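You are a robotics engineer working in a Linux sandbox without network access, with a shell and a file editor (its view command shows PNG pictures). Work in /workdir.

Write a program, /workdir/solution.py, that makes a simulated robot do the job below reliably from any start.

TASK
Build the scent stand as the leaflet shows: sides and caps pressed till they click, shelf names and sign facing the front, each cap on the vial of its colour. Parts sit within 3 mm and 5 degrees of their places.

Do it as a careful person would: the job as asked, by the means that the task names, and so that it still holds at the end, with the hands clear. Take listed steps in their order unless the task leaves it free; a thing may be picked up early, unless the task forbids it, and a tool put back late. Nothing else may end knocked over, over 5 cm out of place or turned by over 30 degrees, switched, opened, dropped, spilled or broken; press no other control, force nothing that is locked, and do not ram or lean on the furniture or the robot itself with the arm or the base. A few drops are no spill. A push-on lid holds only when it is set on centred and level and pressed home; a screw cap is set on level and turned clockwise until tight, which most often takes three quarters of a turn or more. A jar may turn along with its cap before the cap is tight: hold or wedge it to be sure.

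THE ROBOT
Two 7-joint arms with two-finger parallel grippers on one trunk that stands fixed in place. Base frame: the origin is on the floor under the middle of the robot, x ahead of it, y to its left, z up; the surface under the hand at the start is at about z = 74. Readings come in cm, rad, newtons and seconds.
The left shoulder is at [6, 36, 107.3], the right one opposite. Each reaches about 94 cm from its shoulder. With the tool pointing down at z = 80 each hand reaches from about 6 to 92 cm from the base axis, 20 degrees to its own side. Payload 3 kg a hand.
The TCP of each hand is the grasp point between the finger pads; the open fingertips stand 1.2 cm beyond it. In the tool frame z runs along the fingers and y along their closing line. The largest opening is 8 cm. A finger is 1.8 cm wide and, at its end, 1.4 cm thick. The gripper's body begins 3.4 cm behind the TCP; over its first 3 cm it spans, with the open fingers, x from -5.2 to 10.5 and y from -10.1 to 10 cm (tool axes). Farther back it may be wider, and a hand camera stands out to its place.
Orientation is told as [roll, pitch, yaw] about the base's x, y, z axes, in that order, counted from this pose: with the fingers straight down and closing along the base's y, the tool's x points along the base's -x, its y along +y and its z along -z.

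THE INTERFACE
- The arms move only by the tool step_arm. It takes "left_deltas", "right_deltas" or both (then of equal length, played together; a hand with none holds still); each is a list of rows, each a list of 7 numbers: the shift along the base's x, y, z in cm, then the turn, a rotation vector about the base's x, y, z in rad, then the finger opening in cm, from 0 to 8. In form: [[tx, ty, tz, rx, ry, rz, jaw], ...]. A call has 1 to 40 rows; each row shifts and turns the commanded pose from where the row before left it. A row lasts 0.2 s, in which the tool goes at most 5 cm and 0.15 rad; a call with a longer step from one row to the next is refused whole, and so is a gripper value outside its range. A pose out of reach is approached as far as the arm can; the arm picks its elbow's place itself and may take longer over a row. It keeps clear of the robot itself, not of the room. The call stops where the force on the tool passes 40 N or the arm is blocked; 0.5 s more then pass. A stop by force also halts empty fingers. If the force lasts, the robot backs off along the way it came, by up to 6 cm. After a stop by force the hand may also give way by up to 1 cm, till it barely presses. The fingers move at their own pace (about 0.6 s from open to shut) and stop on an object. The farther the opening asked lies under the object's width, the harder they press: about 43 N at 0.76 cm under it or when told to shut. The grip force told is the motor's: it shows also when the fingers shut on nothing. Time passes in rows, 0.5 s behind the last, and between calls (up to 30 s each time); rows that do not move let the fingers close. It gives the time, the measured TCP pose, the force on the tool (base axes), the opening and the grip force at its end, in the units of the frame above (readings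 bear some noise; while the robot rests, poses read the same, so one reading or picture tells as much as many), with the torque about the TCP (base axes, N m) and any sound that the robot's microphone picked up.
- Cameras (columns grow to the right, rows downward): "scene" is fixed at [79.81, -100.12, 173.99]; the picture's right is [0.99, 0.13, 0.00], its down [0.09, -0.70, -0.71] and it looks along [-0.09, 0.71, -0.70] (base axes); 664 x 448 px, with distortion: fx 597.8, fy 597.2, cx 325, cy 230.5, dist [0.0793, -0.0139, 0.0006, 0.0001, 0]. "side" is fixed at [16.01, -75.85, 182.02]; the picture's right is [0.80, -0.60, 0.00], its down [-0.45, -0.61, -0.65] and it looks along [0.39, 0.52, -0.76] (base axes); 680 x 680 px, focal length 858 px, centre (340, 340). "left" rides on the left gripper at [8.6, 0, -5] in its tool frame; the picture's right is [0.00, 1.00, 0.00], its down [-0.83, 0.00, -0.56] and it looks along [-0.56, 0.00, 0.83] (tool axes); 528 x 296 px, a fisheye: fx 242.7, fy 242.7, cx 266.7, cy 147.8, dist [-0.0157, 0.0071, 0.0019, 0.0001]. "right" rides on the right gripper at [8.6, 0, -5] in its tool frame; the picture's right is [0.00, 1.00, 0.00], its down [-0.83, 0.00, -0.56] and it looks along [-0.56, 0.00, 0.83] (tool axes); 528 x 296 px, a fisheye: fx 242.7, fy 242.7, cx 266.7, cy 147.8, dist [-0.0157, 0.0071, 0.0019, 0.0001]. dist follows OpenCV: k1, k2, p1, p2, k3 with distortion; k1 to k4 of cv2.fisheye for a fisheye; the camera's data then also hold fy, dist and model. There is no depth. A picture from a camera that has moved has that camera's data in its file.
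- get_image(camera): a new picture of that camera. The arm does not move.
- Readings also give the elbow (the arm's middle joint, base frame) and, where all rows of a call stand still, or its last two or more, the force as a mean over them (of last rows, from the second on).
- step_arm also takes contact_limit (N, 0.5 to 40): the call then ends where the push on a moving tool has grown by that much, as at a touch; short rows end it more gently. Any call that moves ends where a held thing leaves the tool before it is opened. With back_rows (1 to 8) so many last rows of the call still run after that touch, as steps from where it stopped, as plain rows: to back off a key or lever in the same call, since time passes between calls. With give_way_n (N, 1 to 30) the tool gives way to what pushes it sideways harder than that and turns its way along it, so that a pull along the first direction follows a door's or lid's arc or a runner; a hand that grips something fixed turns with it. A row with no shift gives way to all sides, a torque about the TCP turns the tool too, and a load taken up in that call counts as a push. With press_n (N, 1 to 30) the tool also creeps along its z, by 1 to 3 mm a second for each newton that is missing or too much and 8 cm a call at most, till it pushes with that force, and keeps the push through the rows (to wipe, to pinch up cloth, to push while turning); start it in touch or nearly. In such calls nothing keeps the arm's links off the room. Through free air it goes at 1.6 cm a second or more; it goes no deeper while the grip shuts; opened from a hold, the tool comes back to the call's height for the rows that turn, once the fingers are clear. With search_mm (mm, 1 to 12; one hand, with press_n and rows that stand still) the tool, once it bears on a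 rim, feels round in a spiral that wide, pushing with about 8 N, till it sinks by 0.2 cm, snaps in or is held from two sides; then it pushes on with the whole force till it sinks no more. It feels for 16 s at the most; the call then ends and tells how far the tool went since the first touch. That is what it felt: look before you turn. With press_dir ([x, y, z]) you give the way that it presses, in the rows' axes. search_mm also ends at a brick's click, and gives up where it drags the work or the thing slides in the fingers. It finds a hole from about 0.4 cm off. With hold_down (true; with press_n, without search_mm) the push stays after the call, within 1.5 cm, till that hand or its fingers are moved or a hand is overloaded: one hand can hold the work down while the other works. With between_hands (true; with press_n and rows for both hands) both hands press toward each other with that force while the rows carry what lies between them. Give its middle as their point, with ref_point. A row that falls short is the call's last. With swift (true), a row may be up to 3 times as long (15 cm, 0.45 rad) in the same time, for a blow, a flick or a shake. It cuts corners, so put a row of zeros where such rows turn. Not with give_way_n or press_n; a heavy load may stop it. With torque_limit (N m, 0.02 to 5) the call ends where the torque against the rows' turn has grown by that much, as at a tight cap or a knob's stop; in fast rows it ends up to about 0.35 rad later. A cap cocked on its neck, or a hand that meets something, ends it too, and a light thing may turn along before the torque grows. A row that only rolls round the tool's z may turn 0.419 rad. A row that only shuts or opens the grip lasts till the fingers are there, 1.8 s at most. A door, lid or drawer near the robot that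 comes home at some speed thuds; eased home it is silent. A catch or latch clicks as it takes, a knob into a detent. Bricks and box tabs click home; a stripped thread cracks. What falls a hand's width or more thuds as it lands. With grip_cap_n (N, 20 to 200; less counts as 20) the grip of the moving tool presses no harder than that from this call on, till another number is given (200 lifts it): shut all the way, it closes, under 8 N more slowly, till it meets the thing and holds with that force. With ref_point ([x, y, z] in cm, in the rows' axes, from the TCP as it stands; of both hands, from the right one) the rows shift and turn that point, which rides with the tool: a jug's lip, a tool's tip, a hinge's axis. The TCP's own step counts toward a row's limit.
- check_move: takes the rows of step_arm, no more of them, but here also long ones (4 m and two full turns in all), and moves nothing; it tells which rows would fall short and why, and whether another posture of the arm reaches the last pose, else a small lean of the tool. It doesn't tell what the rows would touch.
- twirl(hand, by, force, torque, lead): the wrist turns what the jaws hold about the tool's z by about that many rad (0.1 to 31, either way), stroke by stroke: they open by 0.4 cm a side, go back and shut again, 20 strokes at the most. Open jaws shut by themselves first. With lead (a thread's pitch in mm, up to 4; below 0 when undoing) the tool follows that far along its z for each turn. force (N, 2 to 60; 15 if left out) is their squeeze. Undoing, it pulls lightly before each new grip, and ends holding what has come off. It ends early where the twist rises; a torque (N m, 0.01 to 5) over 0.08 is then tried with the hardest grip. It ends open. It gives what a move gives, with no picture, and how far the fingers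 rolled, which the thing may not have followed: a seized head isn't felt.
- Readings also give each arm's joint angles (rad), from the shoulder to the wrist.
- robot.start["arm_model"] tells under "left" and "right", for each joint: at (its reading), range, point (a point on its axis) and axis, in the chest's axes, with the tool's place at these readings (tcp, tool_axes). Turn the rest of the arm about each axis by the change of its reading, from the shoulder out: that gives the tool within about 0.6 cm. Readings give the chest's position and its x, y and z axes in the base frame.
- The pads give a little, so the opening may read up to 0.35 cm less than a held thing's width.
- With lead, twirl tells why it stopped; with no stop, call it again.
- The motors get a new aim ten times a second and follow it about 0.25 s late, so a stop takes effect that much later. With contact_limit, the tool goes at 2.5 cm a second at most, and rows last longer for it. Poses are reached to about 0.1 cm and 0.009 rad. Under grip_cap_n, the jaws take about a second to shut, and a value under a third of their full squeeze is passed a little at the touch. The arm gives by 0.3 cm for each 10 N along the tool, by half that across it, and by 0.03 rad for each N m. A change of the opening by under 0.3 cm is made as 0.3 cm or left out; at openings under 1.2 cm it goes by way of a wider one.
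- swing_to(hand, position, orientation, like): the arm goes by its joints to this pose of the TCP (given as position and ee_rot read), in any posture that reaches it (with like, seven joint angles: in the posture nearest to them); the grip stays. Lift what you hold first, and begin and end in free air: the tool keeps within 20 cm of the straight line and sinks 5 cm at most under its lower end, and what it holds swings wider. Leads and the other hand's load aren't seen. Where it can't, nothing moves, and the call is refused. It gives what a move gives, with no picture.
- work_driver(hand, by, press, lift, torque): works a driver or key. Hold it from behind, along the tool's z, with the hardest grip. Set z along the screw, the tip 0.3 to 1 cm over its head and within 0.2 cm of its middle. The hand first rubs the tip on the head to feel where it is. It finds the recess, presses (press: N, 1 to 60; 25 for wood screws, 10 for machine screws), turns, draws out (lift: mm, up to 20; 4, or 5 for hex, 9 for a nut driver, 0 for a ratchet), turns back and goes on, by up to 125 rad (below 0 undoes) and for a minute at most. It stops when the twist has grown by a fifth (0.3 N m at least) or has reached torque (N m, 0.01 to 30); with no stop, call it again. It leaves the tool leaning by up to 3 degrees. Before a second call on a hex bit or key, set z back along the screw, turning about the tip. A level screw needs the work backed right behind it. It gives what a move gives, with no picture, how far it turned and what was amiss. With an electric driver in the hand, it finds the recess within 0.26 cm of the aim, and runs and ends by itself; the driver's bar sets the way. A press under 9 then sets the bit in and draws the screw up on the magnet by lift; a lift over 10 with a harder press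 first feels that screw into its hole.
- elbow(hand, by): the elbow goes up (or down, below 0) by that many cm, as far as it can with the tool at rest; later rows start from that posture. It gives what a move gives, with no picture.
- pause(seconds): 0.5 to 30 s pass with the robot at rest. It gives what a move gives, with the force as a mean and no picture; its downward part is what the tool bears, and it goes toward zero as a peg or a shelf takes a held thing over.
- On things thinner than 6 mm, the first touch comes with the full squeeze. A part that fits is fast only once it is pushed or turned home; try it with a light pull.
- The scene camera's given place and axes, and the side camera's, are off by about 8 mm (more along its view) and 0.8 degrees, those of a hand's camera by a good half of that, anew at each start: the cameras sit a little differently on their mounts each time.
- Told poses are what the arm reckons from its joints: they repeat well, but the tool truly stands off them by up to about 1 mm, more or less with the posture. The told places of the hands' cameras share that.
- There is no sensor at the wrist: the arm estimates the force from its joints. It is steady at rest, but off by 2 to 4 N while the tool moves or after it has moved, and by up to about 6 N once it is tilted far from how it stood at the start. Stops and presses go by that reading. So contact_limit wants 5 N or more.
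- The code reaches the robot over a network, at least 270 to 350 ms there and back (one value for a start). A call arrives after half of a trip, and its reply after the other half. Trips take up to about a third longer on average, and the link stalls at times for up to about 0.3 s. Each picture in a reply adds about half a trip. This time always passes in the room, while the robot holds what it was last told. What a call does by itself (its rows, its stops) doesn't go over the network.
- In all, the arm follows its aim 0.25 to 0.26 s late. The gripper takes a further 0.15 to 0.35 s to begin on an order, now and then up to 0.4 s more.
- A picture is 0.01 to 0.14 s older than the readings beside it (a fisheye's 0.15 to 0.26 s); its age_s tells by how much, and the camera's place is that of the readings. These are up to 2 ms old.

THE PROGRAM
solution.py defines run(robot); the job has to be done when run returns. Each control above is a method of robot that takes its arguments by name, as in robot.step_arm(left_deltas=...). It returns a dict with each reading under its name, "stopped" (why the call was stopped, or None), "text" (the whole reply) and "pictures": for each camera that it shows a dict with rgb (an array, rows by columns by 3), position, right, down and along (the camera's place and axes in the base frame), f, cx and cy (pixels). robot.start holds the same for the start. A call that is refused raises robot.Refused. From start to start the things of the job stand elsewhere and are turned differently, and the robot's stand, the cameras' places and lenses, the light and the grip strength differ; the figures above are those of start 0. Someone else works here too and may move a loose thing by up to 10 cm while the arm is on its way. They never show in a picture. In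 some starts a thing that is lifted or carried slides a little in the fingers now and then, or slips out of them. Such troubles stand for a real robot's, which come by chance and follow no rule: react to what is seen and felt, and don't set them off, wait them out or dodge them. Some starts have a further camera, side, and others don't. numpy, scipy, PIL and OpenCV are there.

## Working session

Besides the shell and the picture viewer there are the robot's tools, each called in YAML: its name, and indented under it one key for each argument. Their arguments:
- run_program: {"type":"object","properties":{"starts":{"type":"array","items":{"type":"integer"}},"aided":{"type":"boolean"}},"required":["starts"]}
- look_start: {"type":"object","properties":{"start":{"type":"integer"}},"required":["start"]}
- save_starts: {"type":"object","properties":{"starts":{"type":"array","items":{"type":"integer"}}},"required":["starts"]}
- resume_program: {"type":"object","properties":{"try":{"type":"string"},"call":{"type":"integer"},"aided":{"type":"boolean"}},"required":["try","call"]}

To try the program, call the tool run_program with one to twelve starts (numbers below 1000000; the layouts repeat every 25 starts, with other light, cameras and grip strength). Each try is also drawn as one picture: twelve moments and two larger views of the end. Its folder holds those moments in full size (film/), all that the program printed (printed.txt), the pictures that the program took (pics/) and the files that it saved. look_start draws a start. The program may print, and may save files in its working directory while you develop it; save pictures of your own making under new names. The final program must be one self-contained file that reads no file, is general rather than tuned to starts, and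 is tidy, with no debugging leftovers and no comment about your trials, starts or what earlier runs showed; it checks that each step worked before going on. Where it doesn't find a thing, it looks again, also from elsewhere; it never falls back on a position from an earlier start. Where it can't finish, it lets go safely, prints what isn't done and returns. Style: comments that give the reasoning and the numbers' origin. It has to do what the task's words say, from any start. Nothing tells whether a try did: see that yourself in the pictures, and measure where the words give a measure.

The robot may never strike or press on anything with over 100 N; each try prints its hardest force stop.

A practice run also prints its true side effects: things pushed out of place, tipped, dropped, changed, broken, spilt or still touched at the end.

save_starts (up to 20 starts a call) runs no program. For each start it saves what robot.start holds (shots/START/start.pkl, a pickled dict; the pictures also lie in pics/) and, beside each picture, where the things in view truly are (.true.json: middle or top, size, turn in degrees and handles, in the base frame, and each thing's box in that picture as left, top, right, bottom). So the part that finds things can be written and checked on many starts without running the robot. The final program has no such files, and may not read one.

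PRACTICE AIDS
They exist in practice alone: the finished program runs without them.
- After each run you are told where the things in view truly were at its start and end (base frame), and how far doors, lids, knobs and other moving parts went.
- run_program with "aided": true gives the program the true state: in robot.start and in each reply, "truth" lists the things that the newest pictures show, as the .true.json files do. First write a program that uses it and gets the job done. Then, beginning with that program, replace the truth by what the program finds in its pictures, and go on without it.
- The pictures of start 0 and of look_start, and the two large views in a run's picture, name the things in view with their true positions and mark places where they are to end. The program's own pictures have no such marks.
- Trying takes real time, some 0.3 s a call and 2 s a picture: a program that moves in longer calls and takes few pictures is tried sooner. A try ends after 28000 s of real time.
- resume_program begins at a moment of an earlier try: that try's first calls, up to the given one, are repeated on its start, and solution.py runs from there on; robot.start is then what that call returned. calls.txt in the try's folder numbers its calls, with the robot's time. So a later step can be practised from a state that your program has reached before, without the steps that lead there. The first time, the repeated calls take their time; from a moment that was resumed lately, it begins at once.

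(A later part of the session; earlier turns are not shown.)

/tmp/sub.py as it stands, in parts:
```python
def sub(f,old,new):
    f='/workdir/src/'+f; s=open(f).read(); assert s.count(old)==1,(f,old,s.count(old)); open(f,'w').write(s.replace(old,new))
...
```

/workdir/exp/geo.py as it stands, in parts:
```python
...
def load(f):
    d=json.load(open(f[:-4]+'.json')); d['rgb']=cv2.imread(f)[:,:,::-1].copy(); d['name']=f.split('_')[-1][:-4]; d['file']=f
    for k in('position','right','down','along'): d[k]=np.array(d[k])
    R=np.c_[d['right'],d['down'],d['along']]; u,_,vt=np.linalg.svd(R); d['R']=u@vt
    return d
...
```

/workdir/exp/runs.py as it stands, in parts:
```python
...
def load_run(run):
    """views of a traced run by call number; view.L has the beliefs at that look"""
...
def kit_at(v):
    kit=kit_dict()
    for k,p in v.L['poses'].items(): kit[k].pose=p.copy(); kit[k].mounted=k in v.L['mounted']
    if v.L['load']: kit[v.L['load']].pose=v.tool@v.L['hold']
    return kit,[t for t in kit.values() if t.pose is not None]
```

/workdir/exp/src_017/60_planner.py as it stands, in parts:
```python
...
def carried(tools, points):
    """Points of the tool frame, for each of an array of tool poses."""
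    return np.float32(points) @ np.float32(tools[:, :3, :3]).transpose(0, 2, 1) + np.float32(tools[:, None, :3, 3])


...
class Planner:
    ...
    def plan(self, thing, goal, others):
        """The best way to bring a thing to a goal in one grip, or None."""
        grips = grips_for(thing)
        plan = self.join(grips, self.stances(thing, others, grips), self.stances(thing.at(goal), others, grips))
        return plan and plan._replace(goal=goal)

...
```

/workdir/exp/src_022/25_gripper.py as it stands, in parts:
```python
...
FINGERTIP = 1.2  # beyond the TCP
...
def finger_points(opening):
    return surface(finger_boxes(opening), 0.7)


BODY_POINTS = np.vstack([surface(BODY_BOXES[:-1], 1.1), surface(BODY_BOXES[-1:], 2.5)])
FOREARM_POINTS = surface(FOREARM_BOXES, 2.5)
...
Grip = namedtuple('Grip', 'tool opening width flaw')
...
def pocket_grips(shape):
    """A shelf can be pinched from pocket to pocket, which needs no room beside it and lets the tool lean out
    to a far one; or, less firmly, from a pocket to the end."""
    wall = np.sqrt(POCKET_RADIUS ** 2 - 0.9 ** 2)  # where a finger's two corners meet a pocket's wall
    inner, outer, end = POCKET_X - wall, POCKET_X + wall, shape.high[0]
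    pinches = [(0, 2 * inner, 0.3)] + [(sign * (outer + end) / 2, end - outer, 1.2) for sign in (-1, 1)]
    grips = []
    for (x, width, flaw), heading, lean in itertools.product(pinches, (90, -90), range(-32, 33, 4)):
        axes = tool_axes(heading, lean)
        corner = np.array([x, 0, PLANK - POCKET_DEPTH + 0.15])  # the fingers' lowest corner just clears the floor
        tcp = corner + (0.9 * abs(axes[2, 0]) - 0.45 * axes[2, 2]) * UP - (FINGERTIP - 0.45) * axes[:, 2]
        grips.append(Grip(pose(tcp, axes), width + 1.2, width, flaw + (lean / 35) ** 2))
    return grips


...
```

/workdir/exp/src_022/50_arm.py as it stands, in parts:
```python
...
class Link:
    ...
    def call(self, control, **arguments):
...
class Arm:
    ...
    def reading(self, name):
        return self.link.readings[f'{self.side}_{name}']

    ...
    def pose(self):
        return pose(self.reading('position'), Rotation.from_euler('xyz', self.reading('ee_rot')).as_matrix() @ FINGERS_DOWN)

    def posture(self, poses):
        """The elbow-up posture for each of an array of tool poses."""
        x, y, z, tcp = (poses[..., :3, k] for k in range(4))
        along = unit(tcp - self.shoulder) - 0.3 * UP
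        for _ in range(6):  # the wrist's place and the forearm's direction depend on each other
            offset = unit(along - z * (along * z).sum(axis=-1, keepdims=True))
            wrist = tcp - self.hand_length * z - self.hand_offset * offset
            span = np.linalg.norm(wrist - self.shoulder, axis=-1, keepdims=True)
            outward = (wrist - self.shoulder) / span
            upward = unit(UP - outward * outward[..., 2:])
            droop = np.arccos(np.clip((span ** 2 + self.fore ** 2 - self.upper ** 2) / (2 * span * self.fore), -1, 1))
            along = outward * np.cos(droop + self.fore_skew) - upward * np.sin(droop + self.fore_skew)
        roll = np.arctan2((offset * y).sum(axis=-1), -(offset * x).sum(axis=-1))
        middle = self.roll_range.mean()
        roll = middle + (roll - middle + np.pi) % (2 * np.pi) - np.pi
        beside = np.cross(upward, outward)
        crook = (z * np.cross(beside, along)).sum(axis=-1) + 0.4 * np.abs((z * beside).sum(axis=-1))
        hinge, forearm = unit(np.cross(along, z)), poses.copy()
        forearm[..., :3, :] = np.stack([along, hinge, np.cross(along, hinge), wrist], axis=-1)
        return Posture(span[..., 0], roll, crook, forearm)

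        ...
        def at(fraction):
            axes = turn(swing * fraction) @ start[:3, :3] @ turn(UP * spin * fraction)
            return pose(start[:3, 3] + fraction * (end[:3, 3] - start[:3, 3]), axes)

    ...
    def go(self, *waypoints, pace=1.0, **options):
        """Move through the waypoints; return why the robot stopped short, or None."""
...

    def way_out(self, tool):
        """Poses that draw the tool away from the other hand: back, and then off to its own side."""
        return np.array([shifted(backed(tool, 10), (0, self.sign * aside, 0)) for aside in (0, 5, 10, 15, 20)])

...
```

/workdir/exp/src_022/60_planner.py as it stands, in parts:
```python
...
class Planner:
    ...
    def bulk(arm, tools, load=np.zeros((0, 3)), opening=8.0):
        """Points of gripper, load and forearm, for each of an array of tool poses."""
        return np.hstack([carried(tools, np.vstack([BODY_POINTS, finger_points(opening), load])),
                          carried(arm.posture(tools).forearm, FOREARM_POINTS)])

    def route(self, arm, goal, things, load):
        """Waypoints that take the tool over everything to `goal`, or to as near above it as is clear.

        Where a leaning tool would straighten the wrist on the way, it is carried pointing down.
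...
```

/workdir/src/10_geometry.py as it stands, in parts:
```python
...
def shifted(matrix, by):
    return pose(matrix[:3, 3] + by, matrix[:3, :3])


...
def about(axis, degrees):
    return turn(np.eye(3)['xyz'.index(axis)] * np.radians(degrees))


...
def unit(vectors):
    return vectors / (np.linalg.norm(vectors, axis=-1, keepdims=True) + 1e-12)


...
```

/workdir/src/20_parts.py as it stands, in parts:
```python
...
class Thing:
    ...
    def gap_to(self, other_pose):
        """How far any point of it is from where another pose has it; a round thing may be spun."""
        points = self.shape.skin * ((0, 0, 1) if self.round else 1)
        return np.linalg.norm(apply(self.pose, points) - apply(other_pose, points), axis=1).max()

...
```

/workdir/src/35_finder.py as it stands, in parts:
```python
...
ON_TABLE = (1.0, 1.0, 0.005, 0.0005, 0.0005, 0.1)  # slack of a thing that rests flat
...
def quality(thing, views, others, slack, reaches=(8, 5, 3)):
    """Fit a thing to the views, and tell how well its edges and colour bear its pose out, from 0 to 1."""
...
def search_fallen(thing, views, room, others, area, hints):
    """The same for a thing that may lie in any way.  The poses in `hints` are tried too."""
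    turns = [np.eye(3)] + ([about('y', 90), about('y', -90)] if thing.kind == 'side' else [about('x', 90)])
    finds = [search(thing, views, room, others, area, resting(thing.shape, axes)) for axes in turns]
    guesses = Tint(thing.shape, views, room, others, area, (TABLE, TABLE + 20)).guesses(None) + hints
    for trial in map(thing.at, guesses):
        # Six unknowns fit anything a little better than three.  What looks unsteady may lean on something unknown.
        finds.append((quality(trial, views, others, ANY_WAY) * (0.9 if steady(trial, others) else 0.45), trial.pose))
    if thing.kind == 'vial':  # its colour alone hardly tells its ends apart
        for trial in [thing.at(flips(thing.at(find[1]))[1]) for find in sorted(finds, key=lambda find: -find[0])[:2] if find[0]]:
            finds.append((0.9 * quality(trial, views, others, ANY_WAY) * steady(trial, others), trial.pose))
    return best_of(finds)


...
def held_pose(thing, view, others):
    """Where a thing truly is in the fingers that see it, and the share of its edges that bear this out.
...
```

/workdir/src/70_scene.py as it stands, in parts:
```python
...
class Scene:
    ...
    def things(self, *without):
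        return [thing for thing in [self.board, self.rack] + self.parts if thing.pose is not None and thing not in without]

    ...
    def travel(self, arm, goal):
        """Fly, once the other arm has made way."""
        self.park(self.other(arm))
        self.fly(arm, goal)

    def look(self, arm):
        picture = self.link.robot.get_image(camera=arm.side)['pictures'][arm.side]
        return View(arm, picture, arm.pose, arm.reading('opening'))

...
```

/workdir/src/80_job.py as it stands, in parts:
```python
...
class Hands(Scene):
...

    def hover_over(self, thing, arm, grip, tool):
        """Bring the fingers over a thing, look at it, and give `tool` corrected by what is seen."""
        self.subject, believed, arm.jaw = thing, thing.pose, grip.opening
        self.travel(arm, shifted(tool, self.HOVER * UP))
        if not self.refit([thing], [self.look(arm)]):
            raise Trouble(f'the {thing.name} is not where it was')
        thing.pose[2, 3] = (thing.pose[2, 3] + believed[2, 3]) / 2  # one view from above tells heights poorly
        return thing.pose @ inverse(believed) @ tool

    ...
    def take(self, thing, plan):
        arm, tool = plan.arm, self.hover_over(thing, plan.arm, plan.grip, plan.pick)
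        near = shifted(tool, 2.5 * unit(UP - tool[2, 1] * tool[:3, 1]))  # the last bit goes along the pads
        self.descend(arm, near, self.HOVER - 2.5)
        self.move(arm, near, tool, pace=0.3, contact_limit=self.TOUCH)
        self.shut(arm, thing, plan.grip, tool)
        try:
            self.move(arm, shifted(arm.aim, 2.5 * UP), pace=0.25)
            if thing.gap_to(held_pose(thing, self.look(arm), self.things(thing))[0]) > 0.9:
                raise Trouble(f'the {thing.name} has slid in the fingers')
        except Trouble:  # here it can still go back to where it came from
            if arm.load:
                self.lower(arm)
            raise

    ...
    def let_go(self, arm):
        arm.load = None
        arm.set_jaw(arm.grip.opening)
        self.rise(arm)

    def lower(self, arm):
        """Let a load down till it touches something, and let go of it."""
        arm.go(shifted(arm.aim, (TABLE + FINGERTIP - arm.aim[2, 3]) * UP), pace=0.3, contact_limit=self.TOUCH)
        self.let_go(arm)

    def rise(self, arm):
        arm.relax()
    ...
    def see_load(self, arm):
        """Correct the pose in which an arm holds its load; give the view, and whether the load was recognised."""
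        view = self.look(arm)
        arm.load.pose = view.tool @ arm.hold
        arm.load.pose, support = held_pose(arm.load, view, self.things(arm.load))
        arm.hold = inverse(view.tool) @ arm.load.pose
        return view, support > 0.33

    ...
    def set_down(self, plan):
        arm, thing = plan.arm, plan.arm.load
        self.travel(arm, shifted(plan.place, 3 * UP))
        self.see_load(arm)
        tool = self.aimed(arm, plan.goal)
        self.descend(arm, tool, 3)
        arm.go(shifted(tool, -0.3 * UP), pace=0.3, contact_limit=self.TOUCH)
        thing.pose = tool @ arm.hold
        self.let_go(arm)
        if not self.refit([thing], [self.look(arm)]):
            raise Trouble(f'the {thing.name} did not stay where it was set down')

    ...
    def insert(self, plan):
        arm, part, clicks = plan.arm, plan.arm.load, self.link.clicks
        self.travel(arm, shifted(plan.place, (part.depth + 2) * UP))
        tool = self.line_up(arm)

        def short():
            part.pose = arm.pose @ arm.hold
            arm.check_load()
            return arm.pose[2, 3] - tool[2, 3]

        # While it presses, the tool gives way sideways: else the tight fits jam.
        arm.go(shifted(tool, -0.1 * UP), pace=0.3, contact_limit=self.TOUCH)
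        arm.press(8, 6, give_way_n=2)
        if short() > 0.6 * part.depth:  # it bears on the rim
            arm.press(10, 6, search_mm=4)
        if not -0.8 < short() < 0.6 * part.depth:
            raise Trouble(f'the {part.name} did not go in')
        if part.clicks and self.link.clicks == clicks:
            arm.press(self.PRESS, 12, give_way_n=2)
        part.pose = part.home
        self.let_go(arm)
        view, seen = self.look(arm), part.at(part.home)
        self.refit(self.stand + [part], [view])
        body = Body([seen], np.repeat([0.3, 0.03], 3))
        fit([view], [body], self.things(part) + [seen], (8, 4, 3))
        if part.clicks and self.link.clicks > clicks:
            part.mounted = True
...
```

```bash
cd /workdir && cat exp/sub.py; python - <<'E'
from exp.sub import *
# side may also rest on its back
sub('src/35_finder.py',"""    turns = [np.eye(3)] + ([about('y', 90), about('y', -90)] if thing.kind == 'side' else [about('x', 90)])
""","""    turns = [np.eye(3), about('x', -90)] + [about('y', 90), about('y', -90)] * (thing.kind == 'side')
""")
# pocket pinch
sub('src/25_gripper.py',"""        grips.append(Grip(pose(tcp, axes), width + 1.2, width, flaw + (lean / 35) ** 2))
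""","""        # Leaning by over 20 degrees, only a corner of each finger is in the pocket, and it may ride up the wall.
        grips.append(Grip(pose(tcp, axes), width + 1.2, width, flaw + (lean / 35) ** 2 + 0.5 * (abs(lean) > 20)))
""")
# elbow
sub('src/50_arm.py','''    def posture(self, poses):
        """The elbow-up posture for each of an array of tool poses."""
''','''    def posture(self, poses, swivel=0.0):
        """The posture for each of an array of tool poses, with the elbow up, or swung aside by `swivel` (rad)."""
''')
sub('src/50_arm.py','''            upward = unit(UP - outward * outward[..., 2:])
''','''            upward = unit(UP - outward * outward[..., 2:])
            upward = upward * np.cos(swivel) + np.cross(upward, outward) * np.sin(swivel)
''')
sub('src/50_arm.py','''    def way_out(self, tool):
''','''    def lift_elbow(self):
        """Rows leave the elbow wherever the joints have least to do, but the plans count on it being up."""
        beside = unit(np.cross(UP, self.posture(self.aim).forearm[:3, 3] - self.shoulder))
        if abs((self.reading('elbow') - self.shoulder) @ beside) > 8:  # about 20 degrees
            with suppress(Trouble):
                self.link.call('elbow', hand=self.side, by=self.upper)

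    def way_out(self, tool):
''')
sub('src/60_planner.py','''        """Points of gripper, load and forearm, for each of an array of tool poses."""
        return np.hstack([carried(tools, np.vstack([BODY_POINTS, finger_points(opening), load])),
                          carried(arm.posture(tools).forearm, FOREARM_POINTS)])
''','''        """Points of gripper, load and forearm, for each of an array of tool poses.

        On the way the robot chooses the elbow's place, so the forearm is counted with it up and to either side.
        """
        return np.hstack([carried(tools, np.vstack([BODY_POINTS, finger_points(opening), load]))]
                         + [carried(arm.posture(tools, swivel).forearm, FOREARM_POINTS) for swivel in (-1.1, 0, 1.1)])
''')
sub('src/80_job.py','''    def hover_over(self, thing, arm, grip, tool):
''','''    def approach(self, arm, tool, height):
        """Bring the tool to at least `height` above a pose, in the posture that was planned for it."""
        self.travel(arm, shifted(tool, height * UP))
        arm.lift_elbow()

    def hover_over(self, thing, arm, grip, tool):
''')
sub('src/80_job.py','''        self.travel(arm, shifted(tool, self.HOVER * UP))
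        if not self.refit''','''        self.approach(arm, tool, self.HOVER)
        if not self.refit''')
sub('src/80_job.py','''        self.travel(arm, shifted(plan.place, 3 * UP))
''','''        self.approach(arm, plan.place, 3)
''')
sub('src/80_job.py','''        self.travel(arm, shifted(plan.place, (part.depth + 2) * UP))
''','''        self.approach(arm, plan.place, part.depth + 2)
''')
sub('src/80_job.py','''            if thing.gap_to(held_pose(thing, self.look(arm), self.things(thing))[0]) > 0.9:
                raise''','''            gripped = thing.pose
            self.see_load(arm)
            if thing.gap_to(gripped) > 0.9:
                raise''')
sub('src/80_job.py','''        arm.go(shifted(arm.aim, (TABLE + FINGERTIP - arm.aim[2, 3]) * UP), pace=0.3, contact_limit=self.TOUCH)
        self.let_go(arm)
''','''        arm.go(shifted(arm.aim, (TABLE + FINGERTIP - arm.aim[2, 3]) * UP), pace=0.3, contact_limit=self.TOUCH)
        arm.load.pose = arm.pose @ arm.hold
        self.let_go(arm)
''')
sub('src/80_job.py','''        if part.clicks and self.link.clicks == clicks:
            arm.press''','''        if self.link.clicks == clicks if part.clicks else short() > 0.2:  # a shelf may bind on its pegs
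            arm.press''')
E
./build.sh; python -m exp.t_seek 022_start12 022_start13 2>&1 | tail -20
```

```text
def sub(f,old,new):
    f='/workdir/src/'+f; s=open(f).read(); assert s.count(old)==1,(f,old,s.count(old)); open(f,'w').write(s.replace(old,new))
def between(f,a,b):
    s=open('/workdir/src/'+f).read(); i=s.index(a); return s[i:s.index(b,i)]
2221 solution.py
UNDEFINED {'default_rng', 'gumbel', 'uniform', 'choice'}
long lines [459, 855, 1189, 1392, 1438, 2040]
start12 91 right side old 0.74 60.0 12.0 82.7 up -0.0 -1.0 0.0 NEW 0.43 (array([61.7, 11.9, 81.9]), array([ 0., -0.,  1.])) 8s
start12 115 right side old 0.73 37.6 15.0 81.9 up 0.0 0.0 1.0 NEW 0.73 (array([37.6, 15. , 81.9]), array([0., 0., 1.])) 8s
start12 171 pink shelf old 0.91 76.9 -9.2 74.9 up 0.0 -0.0 1.0 NEW 0.91 (array([76.9, -9.2, 74.9]), array([-0.,  0.,  1.])) 6s
start12 214 cream shelf old 0.73 70.3 7.8 74.9 up 0.0 0.0 1.0 NEW 0.73 (array([70.3,  7.8, 74.9]), array([0., 0., 1.])) 7s
start12 480 green cap old 0.71 60.6 -32.4 74.9 up -0.0 0.0 -1.0 NEW 0.59 (array([ 60.6, -32.4,  75. ]), array([-0.,  0., -1.])) 2s
start12 512 green cap old 0.75 42.6 12.6 74.9 up 0.0 0.0 1.0 NEW 0.73 (array([42.6, 12.6, 74.9]), array([-0.,  0.,  1.])) 3s
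start13 58 pink shelf old 0.89 45.4 8.0 74.9 up -0.0 0.0 1.0 NEW 0.00 False 6s
start13 149 brown shelf old 0.80 56.8 24.3 74.9 up 0.0 -0.0 1.0 NEW 0.80 (array([56.8, 24.3, 74.9]), array([ 0., -0.,  1.])) 6s
start13 172 brown shelf old 0.81 56.8 23.9 74.9 up -0.0 -0.0 1.0 NEW 0.81 (array([56.8, 23.9, 74.9]), array([-0., -0.,  1.])) 6s
start13 197 brown shelf old 0.75 56.7 23.5 74.9 up 0.0 0.0 1.0 NEW 0.75 (array([56.7, 23.5, 74.9]), array([0., 0., 1.])) 6s
start13 279 sign old 0.12 37.8 -3.5 77.1 up 0.1 0.4 0.9 NEW 0.82 (array([37.6, -5. , 76.1]), array([-0., -0.,  1.])) 5sTraceback (most recent call last):
  File "<stdin>", line 3, in <module>
  File "/workdir/exp/sub.py", line 2, in sub
    f='/workdir/src/'+f; s=open(f).read(); assert s.count(old)==1,(f,old,s.count(old)); open(f,'w').write(s.replace(old,new))
                           ~~~~^^^
FileNotFoundError: [Errno 2] No such file or directory: '/workdir/src/src/35_finder.py'
```

```bash
cd /workdir && python - <<'E'
from exp.sub import *
sub('35_finder.py',"""    turns = [np.eye(3)] + ([about('y', 90), about('y', -90)] if thing.kind == 'side' else [about('x', 90)])
""","""    turns = [np.eye(3), about('x', -90)] + [about('y', 90), about('y', -90)] * (thing.kind == 'side')
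""")
sub('25_gripper.py',"""        grips.append(Grip(pose(tcp, axes), width + 1.2, width, flaw + (lean / 35) ** 2))
""","""        # Leaning by over 20 degrees, only a corner of each finger is in the pocket, and it may ride up the wall.
        grips.append(Grip(pose(tcp, axes), width + 1.2, width, flaw + (lean / 35) ** 2 + 0.5 * (abs(lean) > 20)))
""")
sub('50_arm.py','''    def posture(self, poses):
        """The elbow-up posture for each of an array of tool poses."""
''','''    def posture(self, poses, swivel=0.0):
        """The posture for each of an array of tool poses, with the elbow up, or swung aside by `swivel` (rad)."""
''')
sub('50_arm.py','''            upward = unit(UP - outward * outward[..., 2:])
''','''            upward = unit(UP - outward * outward[..., 2:])
            upward = upward * np.cos(swivel) + np.cross(upward, outward) * np.sin(swivel)
''')
sub('50_arm.py','''    def way_out(self, tool):
''','''    def lift_elbow(self):
        """Rows leave the elbow wherever the joints have least to do, but the plans count on it being up."""
        beside = unit(np.cross(UP, self.posture(self.aim).forearm[:3, 3] - self.shoulder))
        if abs((self.reading('elbow') - self.shoulder) @ beside) > 8:  # about 20 degrees
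            with suppress(Trouble):
                self.link.call('elbow', hand=self.side, by=self.upper)

    def way_out(self, tool):
''')
sub('60_planner.py','''        """Points of gripper, load and forearm, for each of an array of tool poses."""
        return np.hstack([carried(tools, np.vstack([BODY_POINTS, finger_points(opening), load])),
                          carried(arm.posture(tools).forearm, FOREARM_POINTS)])
''','''        """Points of gripper, load and forearm, for each of an array of tool poses.

        On the way the robot chooses the elbow's place, so the forearm is counted with it up and to either side.
        """
        return np.hstack([carried(tools, np.vstack([BODY_POINTS, finger_points(opening), load]))]
                         + [carried(arm.posture(tools, swivel).forearm, FOREARM_POINTS) for swivel in (-1.1, 0, 1.1)])
''')
sub('80_job.py','''    def hover_over(self, thing, arm, grip, tool):
''','''    def approach(self, arm, tool, height):
        """Bring the tool to at least `height` above a pose, in the posture that was planned for it."""
        self.travel(arm, shifted(tool, height * UP))
        arm.lift_elbow()

    def hover_over(self, thing, arm, grip, tool):
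''')
sub('80_job.py','''        self.travel(arm, shifted(tool, self.HOVER * UP))
        if not self.refit''','''        self.approach(arm, tool, self.HOVER)
        if not self.refit''')
sub('80_job.py','''        self.travel(arm, shifted(plan.place, 3 * UP))
''','''        self.approach(arm, plan.place, 3)
''')
sub('80_job.py','''        self.travel(arm, shifted(plan.place, (part.depth + 2) * UP))
''','''        self.approach(arm, plan.place, part.depth + 2)
''')
sub('80_job.py','''            if thing.gap_to(held_pose(thing, self.look(arm), self.things(thing))[0]) > 0.9:
                raise''','''            gripped = thing.pose
            self.see_load(arm)
            if thing.gap_to(gripped) > 0.9:
                raise''')
sub('80_job.py','''        arm.go(shifted(arm.aim, (TABLE + FINGERTIP - arm.aim[2, 3]) * UP), pace=0.3, contact_limit=self.TOUCH)
        self.let_go(arm)
''','''        arm.go(shifted(arm.aim, (TABLE + FINGERTIP - arm.aim[2, 3]) * UP), pace=0.3, contact_limit=self.TOUCH)
        arm.load.pose = arm.pose @ arm.hold
        self.let_go(arm)
''')
sub('80_job.py','''        if part.clicks and self.link.clicks == clicks:
            arm.press''','''        if self.link.clicks == clicks if part.clicks else short() > 0.2:  # a shelf may bind on its pegs
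            arm.press''')
E
./build.sh; cat > exp/t_basin.py <<'E'
from exp.runs import *
# how wide is the basin of quality() ?
cases=[('022_start12','right side',[84,87,89,91]),('022_start12','right side',[108,111,113,115]),('022_start13','brown shelf',None),('022_start12','green cap',None)]
rng=np.random.default_rng(0)
for run,name,nums in cases[:2]:
    arms,V,D=load_run(run); views=[V[n] for n in nums]; nxt=min(n for n in V if n>nums[-1] and name in V[n].L['poses']); P=V[nxt].L['poses'][name]
    kit,things=kit_at(views[-1]); t=kit[name]; others=[x for x in things if x is not t]
    for reaches in ((8,5,3),(12,8,5,3),(14,10,7,5,3)):
        res=[]; t0=time.time()
        for d in (0.5,1,1.5):
            for k in range(6):
                for v in views: v.wobble=np.eye(4)
                a=k*np.pi/3; tr=t.at(shifted(P,(d*np.cos(a),d*np.sin(a),0))); res.append(quality(tr,views,others,ON_TABLE,reaches))
        print(name,reaches,np.round(res,1),'%.1fs'%(time.time()-t0))
E
python -m exp.t_basin
```

```text
2241 solution.py
UNDEFINED {'gumbel', 'choice', 'uniform', 'default_rng'}
long lines [459, 856, 1191, 1401, 1447, 2060]
right side (8, 5, 3) [0.7 0.7 0.7 0.7 0.7 0.7 0.3 0.3 0.3 0.4 0.2 0.3 0.3 0.2 0.4 0.3 0.2 0.3] 1.3s
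right side (12, 8, 5, 3) [0.7 0.7 0.7 0.7 0.7 0.7 0.3 0.3 0.5 0.4 0.4 0.3 0.3 0.4 0.3 0.3 0.2 0.3] 1.7s
right side (14, 10, 7, 5, 3) [0.7 0.7 0.7 0.7 0.7 0.7 0.7 0.3 0.7 0.7 0.5 0.4 0.3 0.4 0.3 0.3 0.2 0.3] 2.1s
right side (8, 5, 3) [0.7 0.7 0.7 0.7 0.7 0.7 0.6 0.4 0.2 0.5 0.5 0.1 0.2 0.3 0.1 0.2 0.3 0.2] 1.3s
right side (12, 8, 5, 3) [0.7 0.7 0.7 0.7 0.7 0.7 0.7 0.7 0.2 0.7 0.7 0.4 0.2 0.3 0.2 0.2 0.3 0.3] 1.6s
right side (14, 10, 7, 5, 3) [0.7 0.7 0.7 0.7 0.7 0.7 0.7 0.7 0.2 0.7 0.7 0.7 0.7 0.3 0.2 0.2 0.3 0.3] 2.1s
```

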